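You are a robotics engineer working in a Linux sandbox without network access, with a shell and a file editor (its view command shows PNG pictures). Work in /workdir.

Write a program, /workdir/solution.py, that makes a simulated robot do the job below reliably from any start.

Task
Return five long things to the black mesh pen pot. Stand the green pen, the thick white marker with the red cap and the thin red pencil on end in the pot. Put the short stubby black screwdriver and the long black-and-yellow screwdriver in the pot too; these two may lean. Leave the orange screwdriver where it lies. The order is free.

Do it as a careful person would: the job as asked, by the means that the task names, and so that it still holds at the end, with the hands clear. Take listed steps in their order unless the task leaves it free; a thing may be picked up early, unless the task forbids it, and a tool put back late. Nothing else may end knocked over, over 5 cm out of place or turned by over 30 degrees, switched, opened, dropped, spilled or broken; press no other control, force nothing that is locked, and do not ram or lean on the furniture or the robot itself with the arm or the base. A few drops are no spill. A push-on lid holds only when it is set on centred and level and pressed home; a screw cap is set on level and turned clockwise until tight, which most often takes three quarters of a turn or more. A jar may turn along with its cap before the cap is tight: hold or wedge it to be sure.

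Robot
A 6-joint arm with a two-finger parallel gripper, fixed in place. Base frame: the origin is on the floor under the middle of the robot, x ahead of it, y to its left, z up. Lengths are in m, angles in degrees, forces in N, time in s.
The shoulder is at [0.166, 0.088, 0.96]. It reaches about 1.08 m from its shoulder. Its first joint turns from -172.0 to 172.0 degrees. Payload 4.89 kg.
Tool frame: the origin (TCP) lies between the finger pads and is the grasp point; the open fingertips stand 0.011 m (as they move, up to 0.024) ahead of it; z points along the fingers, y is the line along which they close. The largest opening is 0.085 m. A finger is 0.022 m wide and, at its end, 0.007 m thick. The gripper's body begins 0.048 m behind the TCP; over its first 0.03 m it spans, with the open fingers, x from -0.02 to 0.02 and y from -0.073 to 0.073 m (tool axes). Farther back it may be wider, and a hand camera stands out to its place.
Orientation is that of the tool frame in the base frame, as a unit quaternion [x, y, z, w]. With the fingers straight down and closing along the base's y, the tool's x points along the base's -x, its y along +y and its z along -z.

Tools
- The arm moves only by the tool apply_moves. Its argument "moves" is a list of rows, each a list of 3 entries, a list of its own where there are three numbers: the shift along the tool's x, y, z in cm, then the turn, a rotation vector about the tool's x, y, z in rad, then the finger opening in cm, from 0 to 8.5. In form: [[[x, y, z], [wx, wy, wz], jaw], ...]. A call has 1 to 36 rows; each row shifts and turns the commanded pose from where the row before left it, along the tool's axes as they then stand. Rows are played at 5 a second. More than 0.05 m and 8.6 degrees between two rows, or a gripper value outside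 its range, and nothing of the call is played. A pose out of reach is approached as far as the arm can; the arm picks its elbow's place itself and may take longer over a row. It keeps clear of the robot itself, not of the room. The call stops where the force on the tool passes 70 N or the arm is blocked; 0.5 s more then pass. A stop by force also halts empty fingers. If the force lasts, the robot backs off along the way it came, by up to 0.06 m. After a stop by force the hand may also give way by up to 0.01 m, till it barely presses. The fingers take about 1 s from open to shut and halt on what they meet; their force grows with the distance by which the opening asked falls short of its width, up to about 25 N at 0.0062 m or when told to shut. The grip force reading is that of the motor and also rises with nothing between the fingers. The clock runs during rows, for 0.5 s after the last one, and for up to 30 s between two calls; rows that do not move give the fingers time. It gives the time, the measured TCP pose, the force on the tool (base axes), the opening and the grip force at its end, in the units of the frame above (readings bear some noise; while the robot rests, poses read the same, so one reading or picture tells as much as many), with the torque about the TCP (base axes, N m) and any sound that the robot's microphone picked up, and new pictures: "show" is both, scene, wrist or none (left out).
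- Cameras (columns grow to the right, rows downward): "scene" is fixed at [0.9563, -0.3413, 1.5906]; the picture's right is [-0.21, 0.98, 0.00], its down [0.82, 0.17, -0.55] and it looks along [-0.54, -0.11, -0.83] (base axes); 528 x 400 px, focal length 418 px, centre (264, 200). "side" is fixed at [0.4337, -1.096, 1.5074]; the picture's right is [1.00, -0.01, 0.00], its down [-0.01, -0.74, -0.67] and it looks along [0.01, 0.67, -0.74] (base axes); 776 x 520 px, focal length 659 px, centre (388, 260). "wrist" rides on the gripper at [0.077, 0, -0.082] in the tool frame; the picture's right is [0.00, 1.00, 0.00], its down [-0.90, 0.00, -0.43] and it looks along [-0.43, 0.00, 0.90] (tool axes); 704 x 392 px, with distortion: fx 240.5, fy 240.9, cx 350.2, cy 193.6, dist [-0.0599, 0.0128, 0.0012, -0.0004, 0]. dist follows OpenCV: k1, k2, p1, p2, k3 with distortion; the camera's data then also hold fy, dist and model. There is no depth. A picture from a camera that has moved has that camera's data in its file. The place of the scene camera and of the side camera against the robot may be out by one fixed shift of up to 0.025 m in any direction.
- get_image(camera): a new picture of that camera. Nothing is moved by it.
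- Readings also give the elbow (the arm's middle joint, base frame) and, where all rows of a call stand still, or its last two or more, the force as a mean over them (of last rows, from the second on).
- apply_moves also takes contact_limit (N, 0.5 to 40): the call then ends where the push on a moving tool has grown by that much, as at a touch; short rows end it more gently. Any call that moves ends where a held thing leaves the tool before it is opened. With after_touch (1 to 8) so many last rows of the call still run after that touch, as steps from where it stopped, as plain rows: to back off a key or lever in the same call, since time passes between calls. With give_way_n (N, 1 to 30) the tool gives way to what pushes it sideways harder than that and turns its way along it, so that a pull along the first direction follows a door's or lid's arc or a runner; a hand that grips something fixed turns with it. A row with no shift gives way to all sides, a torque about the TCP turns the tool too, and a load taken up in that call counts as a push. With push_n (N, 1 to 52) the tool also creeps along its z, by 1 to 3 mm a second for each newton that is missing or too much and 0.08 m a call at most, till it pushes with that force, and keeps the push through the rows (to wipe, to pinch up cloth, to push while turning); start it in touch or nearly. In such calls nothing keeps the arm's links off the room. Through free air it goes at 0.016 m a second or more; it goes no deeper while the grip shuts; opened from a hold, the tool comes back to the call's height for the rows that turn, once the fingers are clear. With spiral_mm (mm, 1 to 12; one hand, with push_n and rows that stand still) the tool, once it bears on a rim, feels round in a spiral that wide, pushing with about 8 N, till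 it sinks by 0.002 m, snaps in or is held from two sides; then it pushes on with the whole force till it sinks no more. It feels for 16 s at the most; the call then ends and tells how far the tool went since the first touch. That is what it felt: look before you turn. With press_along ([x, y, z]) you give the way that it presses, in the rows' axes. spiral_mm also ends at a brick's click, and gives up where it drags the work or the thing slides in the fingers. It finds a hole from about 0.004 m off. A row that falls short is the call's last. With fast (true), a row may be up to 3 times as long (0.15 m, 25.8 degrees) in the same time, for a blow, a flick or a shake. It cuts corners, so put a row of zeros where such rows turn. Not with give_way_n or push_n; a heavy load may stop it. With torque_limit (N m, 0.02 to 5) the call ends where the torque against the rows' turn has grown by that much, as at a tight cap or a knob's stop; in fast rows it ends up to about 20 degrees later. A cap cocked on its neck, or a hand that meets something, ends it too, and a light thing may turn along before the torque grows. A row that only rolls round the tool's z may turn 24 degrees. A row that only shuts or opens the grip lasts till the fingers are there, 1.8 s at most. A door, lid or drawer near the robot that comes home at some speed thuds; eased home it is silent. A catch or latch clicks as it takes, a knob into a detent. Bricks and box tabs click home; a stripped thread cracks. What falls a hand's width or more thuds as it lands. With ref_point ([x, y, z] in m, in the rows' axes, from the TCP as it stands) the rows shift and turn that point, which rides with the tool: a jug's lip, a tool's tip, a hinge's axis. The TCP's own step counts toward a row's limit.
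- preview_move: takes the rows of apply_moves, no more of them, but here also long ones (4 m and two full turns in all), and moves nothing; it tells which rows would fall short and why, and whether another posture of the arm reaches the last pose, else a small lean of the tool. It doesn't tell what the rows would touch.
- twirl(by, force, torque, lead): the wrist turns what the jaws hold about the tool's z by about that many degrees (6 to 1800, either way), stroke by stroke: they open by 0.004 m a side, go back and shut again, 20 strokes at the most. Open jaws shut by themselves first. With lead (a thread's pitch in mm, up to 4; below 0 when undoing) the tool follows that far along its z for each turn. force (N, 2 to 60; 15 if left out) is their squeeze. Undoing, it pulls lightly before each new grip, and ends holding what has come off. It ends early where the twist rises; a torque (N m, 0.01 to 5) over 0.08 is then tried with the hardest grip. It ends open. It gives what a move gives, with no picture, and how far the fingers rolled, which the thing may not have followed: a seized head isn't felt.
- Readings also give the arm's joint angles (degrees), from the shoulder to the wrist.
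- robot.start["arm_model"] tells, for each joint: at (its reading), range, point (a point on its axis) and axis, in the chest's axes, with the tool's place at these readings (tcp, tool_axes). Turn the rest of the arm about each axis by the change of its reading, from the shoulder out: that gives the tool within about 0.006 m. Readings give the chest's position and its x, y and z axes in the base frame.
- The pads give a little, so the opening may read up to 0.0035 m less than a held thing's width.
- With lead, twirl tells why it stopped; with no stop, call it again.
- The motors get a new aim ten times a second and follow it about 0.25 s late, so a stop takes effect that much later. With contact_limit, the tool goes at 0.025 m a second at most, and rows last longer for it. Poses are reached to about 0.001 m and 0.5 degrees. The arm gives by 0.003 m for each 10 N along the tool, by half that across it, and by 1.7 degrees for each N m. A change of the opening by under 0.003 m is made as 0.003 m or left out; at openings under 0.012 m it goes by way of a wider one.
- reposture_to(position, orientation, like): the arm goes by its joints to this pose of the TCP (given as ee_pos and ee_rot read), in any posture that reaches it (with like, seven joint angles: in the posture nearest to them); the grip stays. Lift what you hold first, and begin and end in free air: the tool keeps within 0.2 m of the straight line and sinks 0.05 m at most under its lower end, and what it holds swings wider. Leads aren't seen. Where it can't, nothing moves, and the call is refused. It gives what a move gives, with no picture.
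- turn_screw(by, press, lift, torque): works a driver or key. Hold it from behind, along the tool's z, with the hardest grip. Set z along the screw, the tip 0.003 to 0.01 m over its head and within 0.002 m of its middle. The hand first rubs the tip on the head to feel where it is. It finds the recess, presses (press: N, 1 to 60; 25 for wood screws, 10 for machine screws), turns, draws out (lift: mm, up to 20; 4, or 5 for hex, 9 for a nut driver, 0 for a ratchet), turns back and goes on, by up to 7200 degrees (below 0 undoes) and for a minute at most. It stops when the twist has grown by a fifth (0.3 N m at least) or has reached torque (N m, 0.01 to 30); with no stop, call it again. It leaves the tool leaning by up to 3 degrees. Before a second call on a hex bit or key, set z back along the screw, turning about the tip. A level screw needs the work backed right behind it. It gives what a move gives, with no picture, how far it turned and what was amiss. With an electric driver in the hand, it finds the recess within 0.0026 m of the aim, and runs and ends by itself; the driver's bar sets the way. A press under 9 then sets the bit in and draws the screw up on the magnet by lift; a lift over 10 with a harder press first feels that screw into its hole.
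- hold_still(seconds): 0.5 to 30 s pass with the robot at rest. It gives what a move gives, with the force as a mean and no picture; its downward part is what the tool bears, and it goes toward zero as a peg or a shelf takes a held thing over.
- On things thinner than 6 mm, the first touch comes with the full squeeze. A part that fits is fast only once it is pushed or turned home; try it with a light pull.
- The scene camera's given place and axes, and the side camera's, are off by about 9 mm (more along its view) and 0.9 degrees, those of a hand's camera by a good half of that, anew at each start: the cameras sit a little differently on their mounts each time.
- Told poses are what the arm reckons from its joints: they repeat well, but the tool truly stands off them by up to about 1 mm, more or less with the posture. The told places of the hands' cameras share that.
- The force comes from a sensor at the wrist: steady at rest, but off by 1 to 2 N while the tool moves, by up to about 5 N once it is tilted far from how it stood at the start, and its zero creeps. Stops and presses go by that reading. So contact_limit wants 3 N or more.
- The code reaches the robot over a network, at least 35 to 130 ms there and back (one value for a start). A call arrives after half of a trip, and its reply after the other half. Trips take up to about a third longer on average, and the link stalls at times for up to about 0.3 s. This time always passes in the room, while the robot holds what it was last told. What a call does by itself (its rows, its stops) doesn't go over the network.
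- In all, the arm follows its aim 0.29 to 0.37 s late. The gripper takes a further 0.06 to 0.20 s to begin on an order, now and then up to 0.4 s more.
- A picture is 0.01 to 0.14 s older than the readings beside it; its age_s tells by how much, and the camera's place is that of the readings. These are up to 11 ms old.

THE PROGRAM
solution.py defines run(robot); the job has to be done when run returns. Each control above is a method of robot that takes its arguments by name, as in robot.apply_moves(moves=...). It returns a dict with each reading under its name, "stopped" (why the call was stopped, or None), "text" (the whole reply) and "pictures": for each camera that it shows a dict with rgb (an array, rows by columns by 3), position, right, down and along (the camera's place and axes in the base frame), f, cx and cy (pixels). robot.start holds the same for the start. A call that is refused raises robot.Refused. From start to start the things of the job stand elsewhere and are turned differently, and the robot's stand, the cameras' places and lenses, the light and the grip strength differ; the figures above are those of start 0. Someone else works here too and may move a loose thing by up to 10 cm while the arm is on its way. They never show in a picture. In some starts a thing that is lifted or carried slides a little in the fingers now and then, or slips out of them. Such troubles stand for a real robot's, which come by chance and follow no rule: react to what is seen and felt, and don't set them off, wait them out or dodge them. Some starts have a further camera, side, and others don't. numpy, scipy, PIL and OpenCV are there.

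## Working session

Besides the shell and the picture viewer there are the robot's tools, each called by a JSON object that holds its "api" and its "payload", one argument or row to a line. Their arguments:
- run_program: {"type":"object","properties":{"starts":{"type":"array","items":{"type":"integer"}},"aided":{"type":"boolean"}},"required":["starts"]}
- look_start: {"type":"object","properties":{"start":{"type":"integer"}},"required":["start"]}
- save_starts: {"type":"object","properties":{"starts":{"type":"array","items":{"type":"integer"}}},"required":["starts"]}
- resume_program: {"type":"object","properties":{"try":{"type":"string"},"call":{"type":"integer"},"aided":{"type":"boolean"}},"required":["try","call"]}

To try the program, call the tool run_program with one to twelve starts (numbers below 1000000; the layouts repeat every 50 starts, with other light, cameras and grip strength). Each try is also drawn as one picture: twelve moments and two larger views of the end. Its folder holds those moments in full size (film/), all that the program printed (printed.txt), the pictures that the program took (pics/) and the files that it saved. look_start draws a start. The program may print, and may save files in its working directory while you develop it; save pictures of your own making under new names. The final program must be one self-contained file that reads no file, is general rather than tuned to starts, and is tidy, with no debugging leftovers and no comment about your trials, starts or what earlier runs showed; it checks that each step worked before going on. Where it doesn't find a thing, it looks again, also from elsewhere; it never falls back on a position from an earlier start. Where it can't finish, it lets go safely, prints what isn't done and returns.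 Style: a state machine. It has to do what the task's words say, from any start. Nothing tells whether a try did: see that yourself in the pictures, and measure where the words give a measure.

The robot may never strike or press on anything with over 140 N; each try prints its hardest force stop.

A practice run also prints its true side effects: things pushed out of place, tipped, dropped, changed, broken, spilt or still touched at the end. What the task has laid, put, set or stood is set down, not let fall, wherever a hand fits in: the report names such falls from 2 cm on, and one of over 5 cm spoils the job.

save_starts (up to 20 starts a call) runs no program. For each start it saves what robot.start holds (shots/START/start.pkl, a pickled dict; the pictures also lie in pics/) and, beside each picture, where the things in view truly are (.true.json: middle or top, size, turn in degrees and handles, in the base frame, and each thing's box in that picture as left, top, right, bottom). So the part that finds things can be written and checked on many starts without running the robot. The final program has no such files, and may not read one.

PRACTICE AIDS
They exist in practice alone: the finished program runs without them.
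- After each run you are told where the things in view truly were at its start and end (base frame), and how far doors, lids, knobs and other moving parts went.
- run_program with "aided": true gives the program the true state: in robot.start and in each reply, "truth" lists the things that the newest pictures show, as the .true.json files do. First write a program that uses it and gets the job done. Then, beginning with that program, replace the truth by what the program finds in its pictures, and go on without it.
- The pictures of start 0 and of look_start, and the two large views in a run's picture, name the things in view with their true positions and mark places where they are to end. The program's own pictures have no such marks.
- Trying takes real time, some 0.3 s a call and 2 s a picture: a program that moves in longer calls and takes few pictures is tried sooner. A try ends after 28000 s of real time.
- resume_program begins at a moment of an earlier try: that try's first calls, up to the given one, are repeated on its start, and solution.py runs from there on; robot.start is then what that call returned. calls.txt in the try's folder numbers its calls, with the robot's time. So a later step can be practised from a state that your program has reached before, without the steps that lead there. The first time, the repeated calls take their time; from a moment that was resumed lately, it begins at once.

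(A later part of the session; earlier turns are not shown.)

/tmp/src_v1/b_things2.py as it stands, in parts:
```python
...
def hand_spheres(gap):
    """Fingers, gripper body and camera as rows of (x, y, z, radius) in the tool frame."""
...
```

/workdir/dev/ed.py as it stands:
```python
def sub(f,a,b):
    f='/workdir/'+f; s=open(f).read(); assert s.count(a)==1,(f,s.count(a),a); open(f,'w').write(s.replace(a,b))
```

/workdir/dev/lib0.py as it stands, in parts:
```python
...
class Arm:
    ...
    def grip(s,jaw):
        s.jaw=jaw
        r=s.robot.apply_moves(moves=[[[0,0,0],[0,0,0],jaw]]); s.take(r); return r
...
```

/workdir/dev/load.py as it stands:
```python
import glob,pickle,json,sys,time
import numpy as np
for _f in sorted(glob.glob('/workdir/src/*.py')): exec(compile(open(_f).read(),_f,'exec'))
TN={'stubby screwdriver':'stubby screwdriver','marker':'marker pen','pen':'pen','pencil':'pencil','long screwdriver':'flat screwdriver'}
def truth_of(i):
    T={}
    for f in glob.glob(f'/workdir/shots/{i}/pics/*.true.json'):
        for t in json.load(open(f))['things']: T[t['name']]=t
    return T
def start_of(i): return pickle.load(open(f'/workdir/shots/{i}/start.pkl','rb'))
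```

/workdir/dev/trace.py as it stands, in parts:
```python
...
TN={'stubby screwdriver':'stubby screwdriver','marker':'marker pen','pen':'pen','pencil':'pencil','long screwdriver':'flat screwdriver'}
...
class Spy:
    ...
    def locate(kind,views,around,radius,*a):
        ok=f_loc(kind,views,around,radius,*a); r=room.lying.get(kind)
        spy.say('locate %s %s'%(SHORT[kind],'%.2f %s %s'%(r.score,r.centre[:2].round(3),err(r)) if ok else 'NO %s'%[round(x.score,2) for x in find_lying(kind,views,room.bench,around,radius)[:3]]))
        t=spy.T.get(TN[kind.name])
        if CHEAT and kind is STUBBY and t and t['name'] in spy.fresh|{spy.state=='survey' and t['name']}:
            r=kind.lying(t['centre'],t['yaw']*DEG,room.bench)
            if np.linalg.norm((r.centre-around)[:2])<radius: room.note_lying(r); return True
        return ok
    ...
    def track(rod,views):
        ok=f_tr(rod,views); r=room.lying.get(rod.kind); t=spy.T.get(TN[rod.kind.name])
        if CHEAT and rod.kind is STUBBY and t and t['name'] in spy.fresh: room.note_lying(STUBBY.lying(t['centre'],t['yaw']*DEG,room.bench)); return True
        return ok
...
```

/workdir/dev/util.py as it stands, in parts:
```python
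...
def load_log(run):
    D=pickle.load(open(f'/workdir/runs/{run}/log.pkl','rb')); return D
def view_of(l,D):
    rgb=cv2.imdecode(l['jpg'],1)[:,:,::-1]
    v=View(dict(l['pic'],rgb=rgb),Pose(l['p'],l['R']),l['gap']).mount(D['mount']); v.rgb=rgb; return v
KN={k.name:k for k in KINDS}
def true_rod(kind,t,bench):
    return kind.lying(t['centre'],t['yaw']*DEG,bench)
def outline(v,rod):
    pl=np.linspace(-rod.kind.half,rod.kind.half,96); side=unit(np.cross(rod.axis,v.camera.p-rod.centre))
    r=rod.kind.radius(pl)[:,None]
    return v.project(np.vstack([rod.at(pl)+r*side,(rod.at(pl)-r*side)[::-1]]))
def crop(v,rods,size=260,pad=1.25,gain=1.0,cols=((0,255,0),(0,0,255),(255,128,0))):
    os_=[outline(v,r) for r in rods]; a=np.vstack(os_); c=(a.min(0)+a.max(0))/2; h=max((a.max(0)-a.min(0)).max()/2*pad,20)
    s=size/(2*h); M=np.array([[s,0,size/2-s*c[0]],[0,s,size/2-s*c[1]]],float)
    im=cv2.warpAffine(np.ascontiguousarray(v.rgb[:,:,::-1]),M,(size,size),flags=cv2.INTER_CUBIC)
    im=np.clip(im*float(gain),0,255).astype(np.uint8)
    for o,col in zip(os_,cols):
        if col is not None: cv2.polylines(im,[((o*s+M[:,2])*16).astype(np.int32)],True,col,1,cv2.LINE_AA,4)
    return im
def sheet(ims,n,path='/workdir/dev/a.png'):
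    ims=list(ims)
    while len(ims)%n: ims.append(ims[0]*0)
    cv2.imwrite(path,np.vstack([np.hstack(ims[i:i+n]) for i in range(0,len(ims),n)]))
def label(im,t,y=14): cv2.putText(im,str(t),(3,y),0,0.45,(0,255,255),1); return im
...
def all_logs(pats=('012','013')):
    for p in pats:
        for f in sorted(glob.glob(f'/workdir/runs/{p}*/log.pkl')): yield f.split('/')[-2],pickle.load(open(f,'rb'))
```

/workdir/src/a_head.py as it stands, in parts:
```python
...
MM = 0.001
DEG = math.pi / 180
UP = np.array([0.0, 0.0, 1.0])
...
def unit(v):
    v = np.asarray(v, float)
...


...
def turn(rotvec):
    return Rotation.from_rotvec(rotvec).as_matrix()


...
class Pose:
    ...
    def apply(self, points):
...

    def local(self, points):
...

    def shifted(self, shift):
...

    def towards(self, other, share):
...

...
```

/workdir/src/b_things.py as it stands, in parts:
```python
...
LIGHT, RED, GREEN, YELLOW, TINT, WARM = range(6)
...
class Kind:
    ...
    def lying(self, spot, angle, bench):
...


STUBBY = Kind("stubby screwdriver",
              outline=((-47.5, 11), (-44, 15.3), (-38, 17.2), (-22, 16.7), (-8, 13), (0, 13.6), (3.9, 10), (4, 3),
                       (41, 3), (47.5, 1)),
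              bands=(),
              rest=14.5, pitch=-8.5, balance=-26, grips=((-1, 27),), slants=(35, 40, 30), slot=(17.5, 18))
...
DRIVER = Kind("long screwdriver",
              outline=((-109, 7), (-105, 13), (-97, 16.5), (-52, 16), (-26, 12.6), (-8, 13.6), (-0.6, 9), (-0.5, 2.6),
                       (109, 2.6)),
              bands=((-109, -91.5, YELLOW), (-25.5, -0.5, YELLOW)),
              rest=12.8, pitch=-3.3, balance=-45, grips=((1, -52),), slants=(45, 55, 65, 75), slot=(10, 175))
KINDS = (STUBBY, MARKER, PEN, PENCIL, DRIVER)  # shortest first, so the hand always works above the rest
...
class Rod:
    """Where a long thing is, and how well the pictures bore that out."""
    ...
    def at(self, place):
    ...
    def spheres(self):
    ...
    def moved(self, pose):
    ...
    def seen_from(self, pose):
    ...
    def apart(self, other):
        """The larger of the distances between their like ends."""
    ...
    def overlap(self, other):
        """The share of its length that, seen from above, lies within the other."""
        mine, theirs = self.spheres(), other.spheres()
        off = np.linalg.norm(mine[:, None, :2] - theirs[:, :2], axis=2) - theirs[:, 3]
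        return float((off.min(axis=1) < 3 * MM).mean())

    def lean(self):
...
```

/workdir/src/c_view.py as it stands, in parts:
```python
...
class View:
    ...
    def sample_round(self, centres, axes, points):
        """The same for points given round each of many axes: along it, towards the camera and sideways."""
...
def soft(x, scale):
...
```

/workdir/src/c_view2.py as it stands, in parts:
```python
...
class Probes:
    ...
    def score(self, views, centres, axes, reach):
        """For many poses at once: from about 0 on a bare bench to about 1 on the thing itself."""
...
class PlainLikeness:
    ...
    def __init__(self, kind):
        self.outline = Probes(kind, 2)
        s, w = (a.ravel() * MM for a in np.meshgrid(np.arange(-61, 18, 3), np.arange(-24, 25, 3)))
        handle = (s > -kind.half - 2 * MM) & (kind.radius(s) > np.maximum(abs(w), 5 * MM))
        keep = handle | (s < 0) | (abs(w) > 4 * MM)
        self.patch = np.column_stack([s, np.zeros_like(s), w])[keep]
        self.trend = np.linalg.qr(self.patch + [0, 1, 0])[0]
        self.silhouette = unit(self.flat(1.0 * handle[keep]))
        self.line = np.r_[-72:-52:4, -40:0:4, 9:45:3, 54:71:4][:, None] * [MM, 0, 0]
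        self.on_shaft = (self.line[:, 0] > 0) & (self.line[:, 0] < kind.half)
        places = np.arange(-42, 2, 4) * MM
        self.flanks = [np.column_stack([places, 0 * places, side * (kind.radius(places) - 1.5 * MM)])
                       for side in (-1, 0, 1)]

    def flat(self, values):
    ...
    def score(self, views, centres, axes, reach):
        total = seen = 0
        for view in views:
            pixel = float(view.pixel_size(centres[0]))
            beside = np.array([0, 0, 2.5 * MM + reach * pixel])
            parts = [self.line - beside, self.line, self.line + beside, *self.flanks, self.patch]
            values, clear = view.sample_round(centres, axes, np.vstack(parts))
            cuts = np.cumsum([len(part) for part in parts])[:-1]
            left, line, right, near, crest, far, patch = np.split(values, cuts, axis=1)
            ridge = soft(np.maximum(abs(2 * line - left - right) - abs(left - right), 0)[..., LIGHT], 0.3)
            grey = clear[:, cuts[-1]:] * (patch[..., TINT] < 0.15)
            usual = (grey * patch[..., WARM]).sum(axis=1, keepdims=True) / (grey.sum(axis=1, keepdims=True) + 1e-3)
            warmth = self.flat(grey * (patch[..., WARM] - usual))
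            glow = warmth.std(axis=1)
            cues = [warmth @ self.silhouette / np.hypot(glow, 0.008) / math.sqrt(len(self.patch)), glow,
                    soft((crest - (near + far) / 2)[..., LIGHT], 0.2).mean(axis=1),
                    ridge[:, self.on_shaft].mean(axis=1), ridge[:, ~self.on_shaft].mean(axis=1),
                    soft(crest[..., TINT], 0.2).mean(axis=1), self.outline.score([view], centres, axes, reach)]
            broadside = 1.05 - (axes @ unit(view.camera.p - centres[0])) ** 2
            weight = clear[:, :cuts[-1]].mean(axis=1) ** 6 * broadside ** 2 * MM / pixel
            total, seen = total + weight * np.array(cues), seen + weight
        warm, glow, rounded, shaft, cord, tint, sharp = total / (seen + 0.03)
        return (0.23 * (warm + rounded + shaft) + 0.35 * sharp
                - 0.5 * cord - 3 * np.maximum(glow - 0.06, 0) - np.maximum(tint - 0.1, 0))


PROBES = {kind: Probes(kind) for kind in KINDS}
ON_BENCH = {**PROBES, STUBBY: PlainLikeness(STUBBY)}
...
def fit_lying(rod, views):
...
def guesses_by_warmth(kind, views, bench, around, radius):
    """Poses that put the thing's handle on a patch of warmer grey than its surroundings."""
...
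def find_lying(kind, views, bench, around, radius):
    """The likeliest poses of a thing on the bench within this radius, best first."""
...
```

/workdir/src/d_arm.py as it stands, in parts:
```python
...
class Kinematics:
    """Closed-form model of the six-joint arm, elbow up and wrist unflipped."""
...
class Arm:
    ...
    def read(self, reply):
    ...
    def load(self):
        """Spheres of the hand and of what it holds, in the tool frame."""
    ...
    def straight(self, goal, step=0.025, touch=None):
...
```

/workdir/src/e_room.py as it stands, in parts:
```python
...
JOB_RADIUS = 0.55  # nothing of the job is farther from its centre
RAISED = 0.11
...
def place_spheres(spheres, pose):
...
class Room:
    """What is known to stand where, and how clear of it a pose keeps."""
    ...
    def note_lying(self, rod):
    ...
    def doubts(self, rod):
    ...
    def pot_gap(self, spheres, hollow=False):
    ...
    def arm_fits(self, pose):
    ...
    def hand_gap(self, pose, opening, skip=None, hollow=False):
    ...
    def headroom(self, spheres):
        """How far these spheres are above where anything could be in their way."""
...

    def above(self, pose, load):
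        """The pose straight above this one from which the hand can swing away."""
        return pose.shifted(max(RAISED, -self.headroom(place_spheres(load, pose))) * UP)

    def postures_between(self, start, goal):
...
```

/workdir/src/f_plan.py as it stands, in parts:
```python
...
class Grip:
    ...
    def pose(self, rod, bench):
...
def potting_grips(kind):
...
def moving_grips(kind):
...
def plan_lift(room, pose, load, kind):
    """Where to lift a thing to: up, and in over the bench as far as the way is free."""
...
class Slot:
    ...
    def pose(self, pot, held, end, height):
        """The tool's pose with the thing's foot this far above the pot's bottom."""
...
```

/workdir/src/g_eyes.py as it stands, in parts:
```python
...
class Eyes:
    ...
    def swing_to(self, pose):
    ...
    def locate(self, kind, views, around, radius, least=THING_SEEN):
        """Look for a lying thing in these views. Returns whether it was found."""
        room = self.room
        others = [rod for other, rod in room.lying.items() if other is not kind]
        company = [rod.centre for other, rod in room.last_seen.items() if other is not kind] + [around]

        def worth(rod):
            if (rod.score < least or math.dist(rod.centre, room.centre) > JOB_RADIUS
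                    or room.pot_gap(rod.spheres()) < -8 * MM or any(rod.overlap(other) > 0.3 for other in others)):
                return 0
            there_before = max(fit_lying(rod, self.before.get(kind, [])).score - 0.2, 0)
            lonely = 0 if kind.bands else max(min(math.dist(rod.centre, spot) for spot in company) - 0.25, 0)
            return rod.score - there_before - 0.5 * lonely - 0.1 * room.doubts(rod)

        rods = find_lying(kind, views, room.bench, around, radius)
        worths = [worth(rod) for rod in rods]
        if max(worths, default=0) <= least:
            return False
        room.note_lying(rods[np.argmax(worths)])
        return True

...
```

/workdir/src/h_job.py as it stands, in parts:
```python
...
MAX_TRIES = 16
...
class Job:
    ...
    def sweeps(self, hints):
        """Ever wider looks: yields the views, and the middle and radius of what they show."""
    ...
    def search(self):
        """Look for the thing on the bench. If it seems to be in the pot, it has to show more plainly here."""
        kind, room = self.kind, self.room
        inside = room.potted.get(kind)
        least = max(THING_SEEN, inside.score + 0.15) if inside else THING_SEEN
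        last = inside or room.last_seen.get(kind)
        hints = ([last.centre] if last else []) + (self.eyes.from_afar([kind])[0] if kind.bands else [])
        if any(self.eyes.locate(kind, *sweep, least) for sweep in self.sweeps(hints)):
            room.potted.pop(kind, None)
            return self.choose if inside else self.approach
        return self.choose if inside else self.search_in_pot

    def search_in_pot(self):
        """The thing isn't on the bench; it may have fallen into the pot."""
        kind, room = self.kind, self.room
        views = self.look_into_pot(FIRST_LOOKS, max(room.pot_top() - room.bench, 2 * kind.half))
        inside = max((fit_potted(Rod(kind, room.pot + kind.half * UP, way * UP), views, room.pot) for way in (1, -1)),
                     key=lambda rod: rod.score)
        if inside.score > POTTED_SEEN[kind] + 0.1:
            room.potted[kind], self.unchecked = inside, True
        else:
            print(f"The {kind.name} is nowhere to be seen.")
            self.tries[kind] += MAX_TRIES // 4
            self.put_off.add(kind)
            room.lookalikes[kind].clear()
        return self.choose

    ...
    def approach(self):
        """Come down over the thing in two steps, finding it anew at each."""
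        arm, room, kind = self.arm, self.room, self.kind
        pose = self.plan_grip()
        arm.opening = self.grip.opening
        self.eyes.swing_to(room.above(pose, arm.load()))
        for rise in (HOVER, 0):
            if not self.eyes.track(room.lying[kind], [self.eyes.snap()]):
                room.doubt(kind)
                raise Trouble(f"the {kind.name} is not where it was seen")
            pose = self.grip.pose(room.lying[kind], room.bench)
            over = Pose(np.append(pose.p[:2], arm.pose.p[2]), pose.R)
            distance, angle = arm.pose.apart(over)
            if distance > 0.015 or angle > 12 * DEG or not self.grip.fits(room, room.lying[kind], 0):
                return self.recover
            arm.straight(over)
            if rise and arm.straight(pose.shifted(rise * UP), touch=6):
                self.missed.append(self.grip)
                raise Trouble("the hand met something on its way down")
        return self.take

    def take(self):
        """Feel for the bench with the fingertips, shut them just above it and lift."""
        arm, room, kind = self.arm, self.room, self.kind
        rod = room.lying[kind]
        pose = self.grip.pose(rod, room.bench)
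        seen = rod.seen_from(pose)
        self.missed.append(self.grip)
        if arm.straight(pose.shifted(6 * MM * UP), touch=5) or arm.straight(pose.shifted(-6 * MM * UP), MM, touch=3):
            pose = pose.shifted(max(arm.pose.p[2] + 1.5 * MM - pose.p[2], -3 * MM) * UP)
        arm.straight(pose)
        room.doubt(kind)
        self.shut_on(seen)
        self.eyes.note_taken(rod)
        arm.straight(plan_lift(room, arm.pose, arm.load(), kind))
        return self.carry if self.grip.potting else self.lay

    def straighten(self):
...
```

View /workdir/dev/a.png

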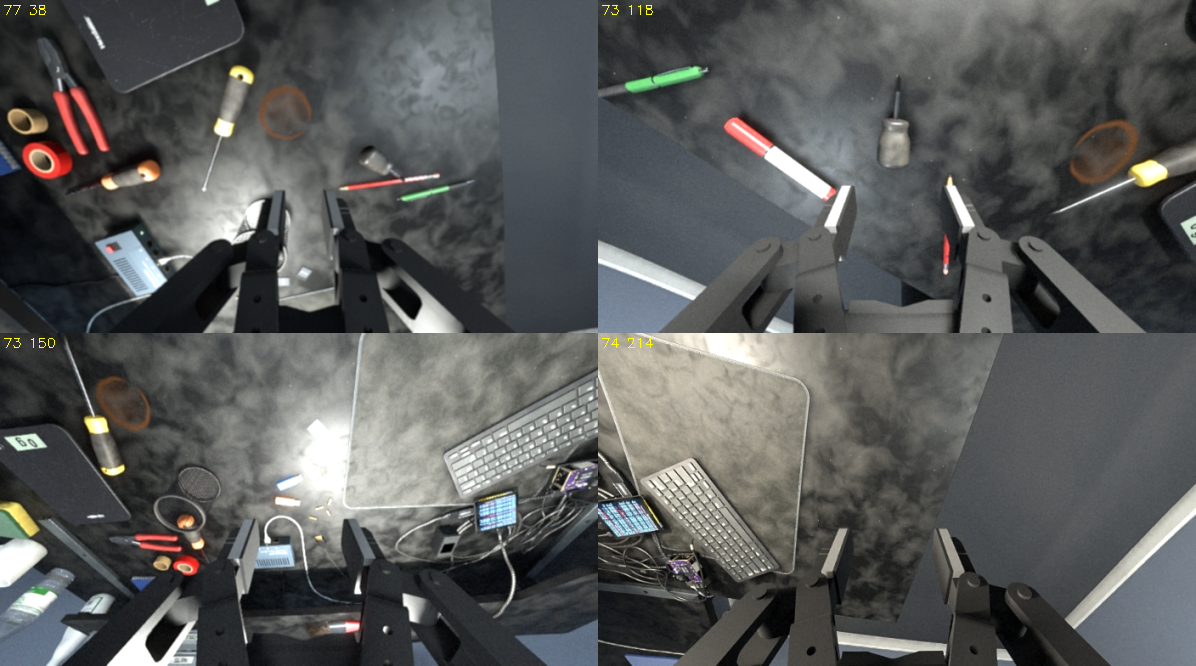

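```bash
cd /workdir && cat > dev/t_p2.py <<'E'
exec(open('/workdir/dev/util.py').read())
ims=[]
D=load_log('022_start76')
for l in D['log']:
    if 49<l['n']<80 and l['held']:
        v=view_of(l,D); r=Rod(STUBBY,*l['held']).moved(v.tool); ims.append(label(crop(v,[r],200,1.5,1.4),l['n']))
        t=l['truth'].get('stubby screwdriver')
        if t: print(l['n'],np.round(v.tool.local(t['centre'])-l['held'][0],3),t['tilt'],round(r.lean()/DEG))
ims=ims[:6]
D=load_log('022_start73')
for n,c,a in((87,(.357,-.841),91),(89,(.357,-.841),91),(91,(.34,-.934),-97),(94,(.339,-.939),-96),(87,(.554,-.459),-50),(89,(.554,-.459),-50)):
    l=min(D['log'],key=lambda l:abs(l['n']-n)); v=view_of(l,D); ims.append(label(crop(v,[STUBBY.lying(c,a*DEG,.75)],200,2,1.4),l['n']))
sheet(ims,6)
E
python3 dev/t_p2.py
```

```text
51 [-0.036 -0.     0.017] 125 37
54 [-0.017  0.002  0.019] 130 0
59 [-0.012  0.002  0.016] 91 36
62 [-0.011  0.001  0.017] 122 0
67 [-0.004  0.002  0.013] 81 36
70 [-0.004  0.002  0.013] 112 0
75 [0.006 0.002 0.005] 65 36
78 [0.005 0.002 0.005] 97 0
```

View /workdir/dev/a.png

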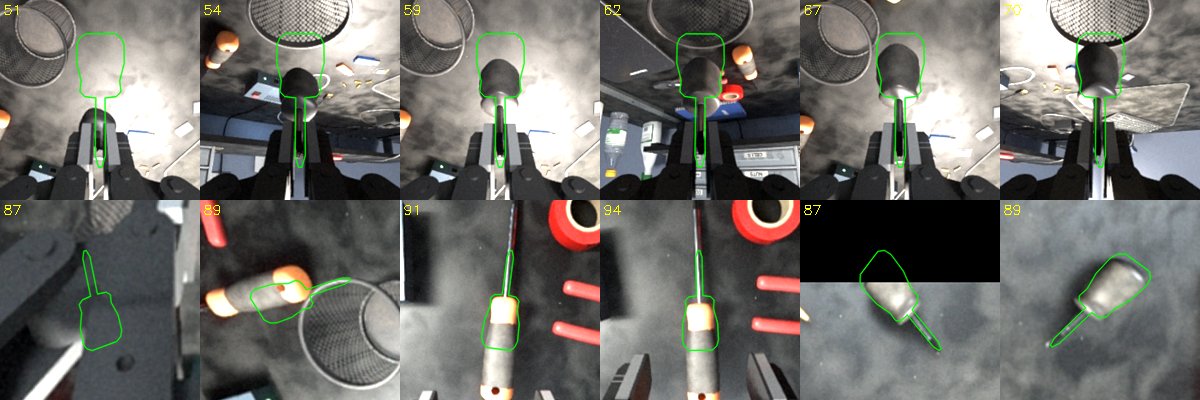

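```bash
cd /workdir && cat > dev/t_held.py <<'E'
exec(open('/workdir/dev/util.py').read())
import collections
E=collections.defaultdict(list); keep=[]
for run,D in all_logs(('014','015','016','017','018','019','02')):
    for l in D['log']:
        if l['held'] and l['state'] in('insert','carry'):
            kind=KN[l['kind']]; t=l['truth'].get(TN[kind.name])
            if not t: continue
            tool=Pose(l['p'],l['R']); d=tool.local(t['centre'])-l['held'][0]; ax=l['held'][1]
            if np.linalg.norm(d)>0.09: continue
            keep.append((run,dict(l),D['mount'],D['bench']))
            if l['state']=='insert': E[kind.name].append((round(d@ax*1000),round(d@np.cross(ax,[0,1,0])*1000),run[1:3]+'_'+run[9:],l['n']))
pickle.dump(keep,open('/workdir/dev/held.pkl','wb'))
for k,v in E.items():
    a=np.array([x[:2] for x in v]); print(k,len(v),'along',np.percentile(a[:,0],[5,50,95]),'across',np.percentile(a[:,1],[5,50,95]))
    print('   ',[x for x in v if abs(x[0])>9 or abs(x[1])>6][:14])
E
python3 dev/t_held.py
```

```text
stubby screwdriver 80 along [-5.1 -2.   2. ] across [-5.05  2.    3.  ]
    [(-2, -25, '22_76', 54), (-4, -20, '22_76', 62), (-7, -12, '22_76', 70)]
marker 96 along [-4. -2.  1.] across [-3.  1.  2.]
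    [(-2, -7, '19_54', 306), (-1, -7, '19_54', 336)]
pen 96 along [-4. -1.  1.] across [-2.  0.  1.]
    []
pencil 90 along [-4. -1.  1.] across [-1.55  0.    2.  ]
    []
long screwdriver 114 along [-1.  2.  5.] across [-5. -4. -1.]
    [(6, 10, '18_23', 245), (5, 9, '18_23', 253), (6, 9, '18_23', 261)]
```

```bash
cd /workdir && cat > dev/t_f1.py <<'E'
exec(open('/workdir/dev/util.py').read())
for run,ns,hint in(('022_start77',(36,38),(.4,-.45)),('022_start73',(87,89),(.47,-.58))):
    D=load_log(run); L=D['log']; bench=D['bench']; sv=[view_of(l,D) for l in L if l['state']=='survey']; T0={}
    for l in L:
        if l['state']=='survey': T0.update(l['truth'])
    ls=[l for l in L if ns[0]-1<=l['n']<=ns[1]]; vs=[view_of(l,D) for l in ls]; t=ls[-1]['truth']['stubby screwdriver']; tr=true_rod(STUBBY,t,bench)
    others=[true_rod(k,T0[TN[k.name]],bench) for k in KINDS[1:]]
    print(run,[l['n'] for l in ls],t['centre'],t['yaw'],t['tilt'],'true fit %.2f'%fit_lying(tr,vs).score,[round(fit_lying(tr,[v]).score,2) for v in vs])
    for r in find_lying(STUBBY,vs,bench,np.array([*hint,bench]),.3)[:4]:
        print('  %.2f'%r.score,r.centre[:2].round(3),'before %.2f'%fit_lying(r,sv).score,'overlap',[r.overlap(o) for o in others])
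    print('  guesses',[(round(g.score,2),round(g.apart(tr)*1000)) for g in sorted(guesses_by_warmth(STUBBY,vs,bench,np.array([*hint,bench]),.3),key=lambda g:g.apart(tr))[:3]])
D=load_log('022_start74'); l=[l for l in D['log'] if l['n']==156][0]
kin=Kinematics(start_of(24)); room=Room(kin); room.bench=D['bench']; room.pot=l['pot']; room.potted={KN[k]:Rod(KN[k],*v) for k,v in l['potted'].items()}
T0={}
for x in D['log'][:9]: T0.update(x['truth'])
print(kin.base, start_of(24)['ee_pos'],D['log'][0]['p'])
for k in KINDS: room.last_seen[k]=true_rod(k,T0[TN[k.name]],room.bench)
rod=DRIVER.lying((.472,-.833),131*DEG,room.bench); room.note_lying(rod)
for g in potting_grips(DRIVER)+moving_grips(DRIVER):
    p=g.pose(rod,room.bench); top=room.above(p,np.vstack([hand_spheres(g.opening),rod.seen_from(p).spheres()]))
    print('%d/%.0f/%.0f:'%(g.end,g.place/MM,g.slant/DEG)+''.join('ny'[room.arm_fits(p.towards(top,s))] for s in(0,.5,1))+'%.0f'%(1000*min(room.hand_gap(p.towards(top,s),g.opening,DRIVER) for s in np.linspace(0,1,12))),end=' ')
E
python3 dev/t_f1.py
```

```text
022_start77 [36, 38] [0.471, -0.476, 0.767] 38.0 2 true fit 0.66 [0.71, 0.55]
  0.66 [ 0.474 -0.477] before 0.09 overlap [0.0, 0.0, 0.36, 0.0]
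  0.46 [ 0.222 -0.697] before 0.38 overlap [0.0, 0.0, 0.0, 0.0]
  0.40 [ 0.212 -0.574] before 0.29 overlap [0.0, 0.0, 0.0, 0.0]
  0.40 [ 0.197 -0.599] before 0.28 overlap [0.0, 0.0, 0.0, 0.0]
  guesses [(0.66, 4), (0.26, 78), (0.06, 123)]
022_start73 [87, 89] [0.554, -0.459, 0.76] -50.0 154 true fit 0.49 [0.39, 0.54]
  0.49 [ 0.552 -0.467] before 0.11 overlap [0.0, 0.0, 0.0, 0.0]
  0.48 [ 0.553 -0.466] before 0.15 overlap [0.0, 0.0, 0.0, 0.0]
  0.42 [ 0.378 -0.859] before -0.02 overlap [0.0, 0.0, 0.0, 0.0]
  0.41 [ 0.211 -0.577] before 0.29 overlap [0.0, 0.0, 0.0, 0.0]
  guesses [(0.55, 7), (0.46, 18), (0.23, 227)]
[6.000e-02 1.000e-04 9.601e-01] [0.6268, -0.08, 1.1232] [ 0.7713 -0.5656  1.0149]
1/-52/45:nnn58 1/-52/55:nnn56 1/-52/65:nnn40 1/-52/75:nnn21 1/-45/90:nnn-8 -1/-45/90:nnn28 1/-45/75:nnn18 -1/-45/75:yyn3 1/-45/60:nnn45 -1/-45/60:nyy-20 1/-45/45:nnn51 -1/-45/45:nyy-43 1/-18/90:nnn-20 -1/-18/90:nnn7 1/-18/75:nnn7 -1/-18/75:nyy-14 1/-18/60:nnn23 -1/-18/60:nyy-39 1/-18/45:nnn25 -1/-18/45:nyy-41 1/-72/90:nnn1 -1/-72/90:nnn52 1/-72/75:nnn33 -1/-72/75:nnn23 1/-72/60:nnn65 -1/-72/60:nyy-4 1/-72/45:nnn78 -1/-72/45:nyy-25 1/10/90:ynn-16 -1/10/90:ynn-14 1/10/75:nnn-17 -1/10/75:nyy-29 1/10/60:nnn-1 -1/10/60:nyy-41 1/10/45:nnn1 -1/10/45:yyy-18 
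```

```bash
cd /workdir && cat > dev/t_slips.py <<'E'
import re,glob,numpy as np,collections
R=collections.defaultdict(list)
for f in sorted(glob.glob('/workdir/runs/0[12][0-9]*/trace.txt')):
    if f.split('/')[-2][:3]<'014': continue
    L=open(f).read().split('\n')
    for i,l in enumerate(L):
        m=re.search(r'(\w+) +TROUBLE (\w+) .*left the tool.* at \[ *(\S+) +(\S+) +(\S+) *\]',l)
        if not m: continue
        p=np.array([float(m[k]) for k in(3,4,5)]); d=None
        for x in L[i+1:i+12]:
            n=re.search(r'locate %s [\d.]+ \[ *(\S+) +(\S+) *\] err (\S+) (\S+)'%m[2],x)
            if n and abs(int(n[3]))<15 and abs(int(n[4]))<15: d=np.hypot(float(n[1])-p[0],float(n[2])-p[1]); break
        R[m[2],m[1]].append((round(p[2]*100-75),d and round(d*100)))
for k,v in sorted(R.items()): print(k,' '.join('%s:%s'%x for x in sorted(v,key=lambda x:x[0])))
E
python3 dev/t_slips.py
cat > dev/t_tint.py <<'E'
exec(open('/workdir/dev/util.py').read())
P=ON_BENCH[STUBBY]
def cues(r,v):
    val,cl=v.sample_round(r.centre[None],r.axis[None],np.vstack([P.flanks[1],P.patch])); n=len(P.flanks[1]); inside=P.silhouette>0
    return soft(val[0,:n,TINT],.2).mean(), (val[0,n:,TINT][inside]>.1).mean(), cl.mean()
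A=[]
for run,D in all_logs(('018','021','022')):
    for l in D['log']:
        t=l['truth'].get('stubby screwdriver')
        if t and l['state'] in('survey','approach','search') and .755<t['centre'][2]<.772:
            c=cues(true_rod(STUBBY,t,D['bench']),view_of(l,D))
            if c[2]>.95: A.append(c[:2])
print(len(A),np.percentile(A,[50,90,97,99,100],axis=0).T.round(2))
D=load_log('022_start73')
for n,c,a in((89,(.357,-.841),91),(91,(.34,-.934),-97),(94,(.339,-.939),-96)):
    l=min(D['log'],key=lambda l:abs(l['n']-n)); print(np.round(cues(STUBBY.lying(c,a*DEG,.75),view_of(l,D)),2))
E
python3 dev/t_tint.py
```

```text
('drvr', 'carry') 34:12
('drvr', 'take') 12:7 12:7 13:5 13:7 14:None 14:6 15:5 16:5 17:5
('mark', 'carry') 15:6 16:3 16:0 19:4 19:5 21:3 22:1 23:4 24:6 24:6 24:9
('mark', 'lay') 9:3 14:12 15:1 15:0
('mark', 'take') 9:3 10:10 10:10 11:6 12:6 12:6 13:6 13:6 14:7 14:4 15:4
('pen', 'carry') 16:5 23:7
('pen', 'straighten') 16:None 16:None 17:None 18:None
('pen', 'take') 10:2 13:2 14:6 14:4 14:None 14:9
('pncl', 'carry') 22:7 25:4 27:8
('pncl', 'insert') 28:None
('pncl', 'take') 9:6 11:8 12:7 12:6 12:7 12:6 12:9 13:5 14:7 14:5 14:7 14:6 14:7 14:4 15:7
('stub', 'carry') 16:7 16:5 16:None 17:10 19:17 20:10
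('stub', 'lay') 6:3 7:5 13:None
('stub', 'take') 9:8 12:None 12:3 12:7 12:3 12:3 13:2 13:3 13:2 13:5 13:5 14:1 14:12
170 [[0. 0. 0. 0. 0.]
 [0. 0. 0. 0. 0.]]
[0.1  0.15 1.  ]
[0.03 0.19 1.  ]
[0.06 0.19 1.  ]
```

```bash
cd /workdir && python3 - <<'E'
exec(open('dev/ed.py').read())
sub('src/c_view2.py','''        self.silhouette = unit(self.flat(1.0 * handle[keep]))
''','''        self.on_handle = handle[keep]
        self.silhouette = unit(self.flat(1.0 * self.on_handle))
''')
sub('src/c_view2.py','''                    soft(crest[..., TINT], 0.2).mean(axis=1), self.outline.score([view], centres, axes, reach)]''',
'''                    (patch[:, self.on_handle, TINT] > 0.05).mean(axis=1),
                    self.outline.score([view], centres, axes, reach)]''')
sub('src/c_view2.py',"- np.maximum(tint - 0.1, 0))","- 1.5 * np.maximum(tint - 0.03, 0))")
sub('src/b_things.py','''        """The share of its length that, seen from above, lies within the other."""''','''        """The share of its body that, seen from above, lies within the other."""''')
sub('src/b_things.py',"return float((off.min(axis=1) < 3 * MM).mean())","return float(np.average(off.min(axis=1) < 3 * MM, weights=mine[:, 3]))")
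sub('src/g_eyes.py','''            if (rod.score < least or math.dist(rod.centre, room.centre) > JOB_RADIUS
                    or room.pot_gap(rod.spheres()) < -8 * MM or any(rod.overlap(other) > 0.3 for other in others)):
                return 0
''','''            if math.dist(rod.centre, room.centre) > JOB_RADIUS or room.pot_gap(rod.spheres()) < -8 * MM:
                return 0
            shared = max(map(rod.overlap, others), default=0)
''')
sub('src/g_eyes.py',"return rod.score - there_before - 0.5 * lonely - 0.1 * room.doubts(rod)","return rod.score - 0.35 * shared - there_before - 0.5 * lonely - 0.1 * room.doubts(rod)")
sub('src/g_eyes.py',"        rods = find_lying(kind, views, room.bench, around, radius)\n","        rods = [rod for rod in find_lying(kind, views, room.bench, around, radius) if rod.score > least]\n")
sub('src/h_job.py',"self.tries[kind] += MAX_TRIES // 4","self.tries[kind] += 2")
E
python3 dev/t_f1.py | head -12
cat > dev/t_pivot.py <<'E'
exec(open('/workdir/dev/util.py').read())
import collections
K=pickle.load(open('/workdir/dev/held.pkl','rb')); R=collections.defaultdict(list); rs=np.random.default_rng(0)
def pivoted(held,place,angles):
    axes=np.array([turn([0,a,0])@held.axis for a in angles]); return held.at(place)-place*axes,axes
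A=np.arange(-80,81,2)*DEG
for run,l,mount,bench in K:
    kind=KN[l['kind']]
    if l['state']!='insert' or (kind is not STUBBY and rs.random()>.4): continue
    v=view_of(l,dict(mount=mount)); held=Rod(kind,*l['held']); place=float(-held.centre@held.axis)
    c,a=pivoted(held,place,A); best=np.full(len(A),-9.)
    for sl in(-4,0,4):
        best=np.maximum(best,PROBES[kind].score([v],v.tool.apply(c+sl*MM*a),a@v.tool.R.T,2))
    d=v.tool.local(l['truth'][TN[kind.name]]['centre'])-held.at(place); e=held.centre-held.at(place); true=math.atan2(np.cross(e,d)[1],e@d)/DEG
    i=best.argmax(); near=abs(A/DEG-true)<8; R[kind.name].append((round(true),round(A[i]/DEG),round(best[i],2),round(best[near].max(),2),round(best[abs(A/DEG-true)>20].max(),2),round(best[abs(A)<9*DEG].max(),2)))
for k,v in R.items():
    a=np.array(v); print(k,len(a),'true score',np.percentile(a[:,3],[0,10,50]).round(2),'wrong score',np.percentile(a[:,4],[50,90,100]).round(2),'wrong wins',(a[:,4]>a[:,3]).sum(),'by max %.2f'%(a[:,4]-a[:,3]).max())
    print('  ',[tuple(map(float,x)) for x in v if abs(x[0])>14][:5])
E
python3 dev/t_pivot.py
```

```text
022_start77 [36, 38] [0.471, -0.476, 0.767] 38.0 2 true fit 0.66 [0.71, 0.55]
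  0.66 [ 0.474 -0.477] before 0.09 overlap [0.0, 0.0, 0.541570783075606, 0.0]
  0.46 [ 0.222 -0.697] before 0.38 overlap [0.0, 0.0, 0.0, 0.0]
  0.40 [ 0.212 -0.574] before 0.29 overlap [0.0, 0.0, 0.0, 0.0]
  0.40 [ 0.197 -0.599] before 0.28 overlap [0.0, 0.0, 0.0, 0.0]
  guesses [(0.66, 4), (0.18, 101), (0.02, 121)]
022_start73 [87, 89] [0.554, -0.459, 0.76] -50.0 154 true fit 0.49 [0.39, 0.54]
  0.49 [ 0.552 -0.467] before 0.11 overlap [0.0, 0.0, 0.0, 0.0]
  0.48 [ 0.553 -0.466] before 0.15 overlap [0.0, 0.0, 0.0, 0.0]
  0.41 [ 0.211 -0.577] before 0.29 overlap [0.0, 0.0, 0.0, 0.0]
  0.38 [ 0.42  -0.784] before 0.24 overlap [0.0, 0.0, 0.0, 0.0]
  guesses [(0.55, 7), (0.46, 18), (0.23, 227)]
stubby screwdriver 80 true score [0.12 0.18 0.36] wrong score [0.24 0.32 0.41] wrong wins 11 by max 0.10
   [(-28.0, -28.0, 0.37, 0.37, 0.21, 0.19), (-22.0, 52.0, 0.21, 0.15, 0.21, 0.2)]
marker 36 true score [0.21 0.41 0.64] wrong score [0.36 0.49 0.56] wrong wins 3 by max 0.05
   []
pen 38 true score [0.07 0.28 0.54] wrong score [0.39 0.51 0.62] wrong wins 4 by max 0.12
   []
pencil 28 true score [0.45 0.5  0.62] wrong score [0.44 0.49 0.54] wrong wins 0 by max -0.03
   []
long screwdriver 39 true score [0.18 0.29 0.48] wrong score [0.21 0.37 0.42] wrong wins 3 by max 0.07
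   []
```

```bash
cd /workdir && python3 - <<'E'
exec(open('dev/ed.py').read())
f='src/h_job.py'
sub(f,'''        if any(self.eyes.locate(kind, *sweep, least) for sweep in self.sweeps(hints)):
            room.potted.pop(kind, None)
            return self.choose if inside else self.approach
''','''        for views, spot, radius in self.sweeps(hints):
            for other in [rod for rod in room.lying.values() if math.dist(rod.centre, spot) < radius]:
                self.eyes.track(other, views)  # a falling thing may have knocked it aside
            if self.eyes.locate(kind, views, spot, radius, least):
                room.potted.pop(kind, None)
                return self.choose if inside else self.approach
''')
sub('src/e_room.py','''    def above(self, pose, load):
        """The pose straight above this one from which the hand can swing away."""
        return pose.shifted(max(RAISED, -self.headroom(place_spheres(load, pose))) * UP)
''','''    def above(self, pose, load, least=RAISED):
        """The pose straight above this one from which the hand can swing away."""
        return pose.shifted(max(least, -self.headroom(place_spheres(load, pose))) * UP)
''')
sub(f,'''        arm.straight(plan_lift(room, arm.pose, arm.load(), kind))
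        return self.carry if self.grip.potting else self.lay
''','''        if not self.grip.potting:
            arm.straight(room.above(arm.pose, arm.load(), 0))
            return self.lay
        arm.straight(plan_lift(room, arm.pose, arm.load(), kind))
        return self.carry
''')
sub(f,'''        self.eyes.swing_to(room.above(pose, arm.load()))
        if not arm.straight(pose.shifted(0.008''','''        self.eyes.swing_to(room.above(pose, arm.load(), 0))
        if not arm.straight(pose.shifted(0.008''')
E
python3 dev/lint.py; sh dev/mk.sh
```

```text
unused ['__init__']
1644 lines
```

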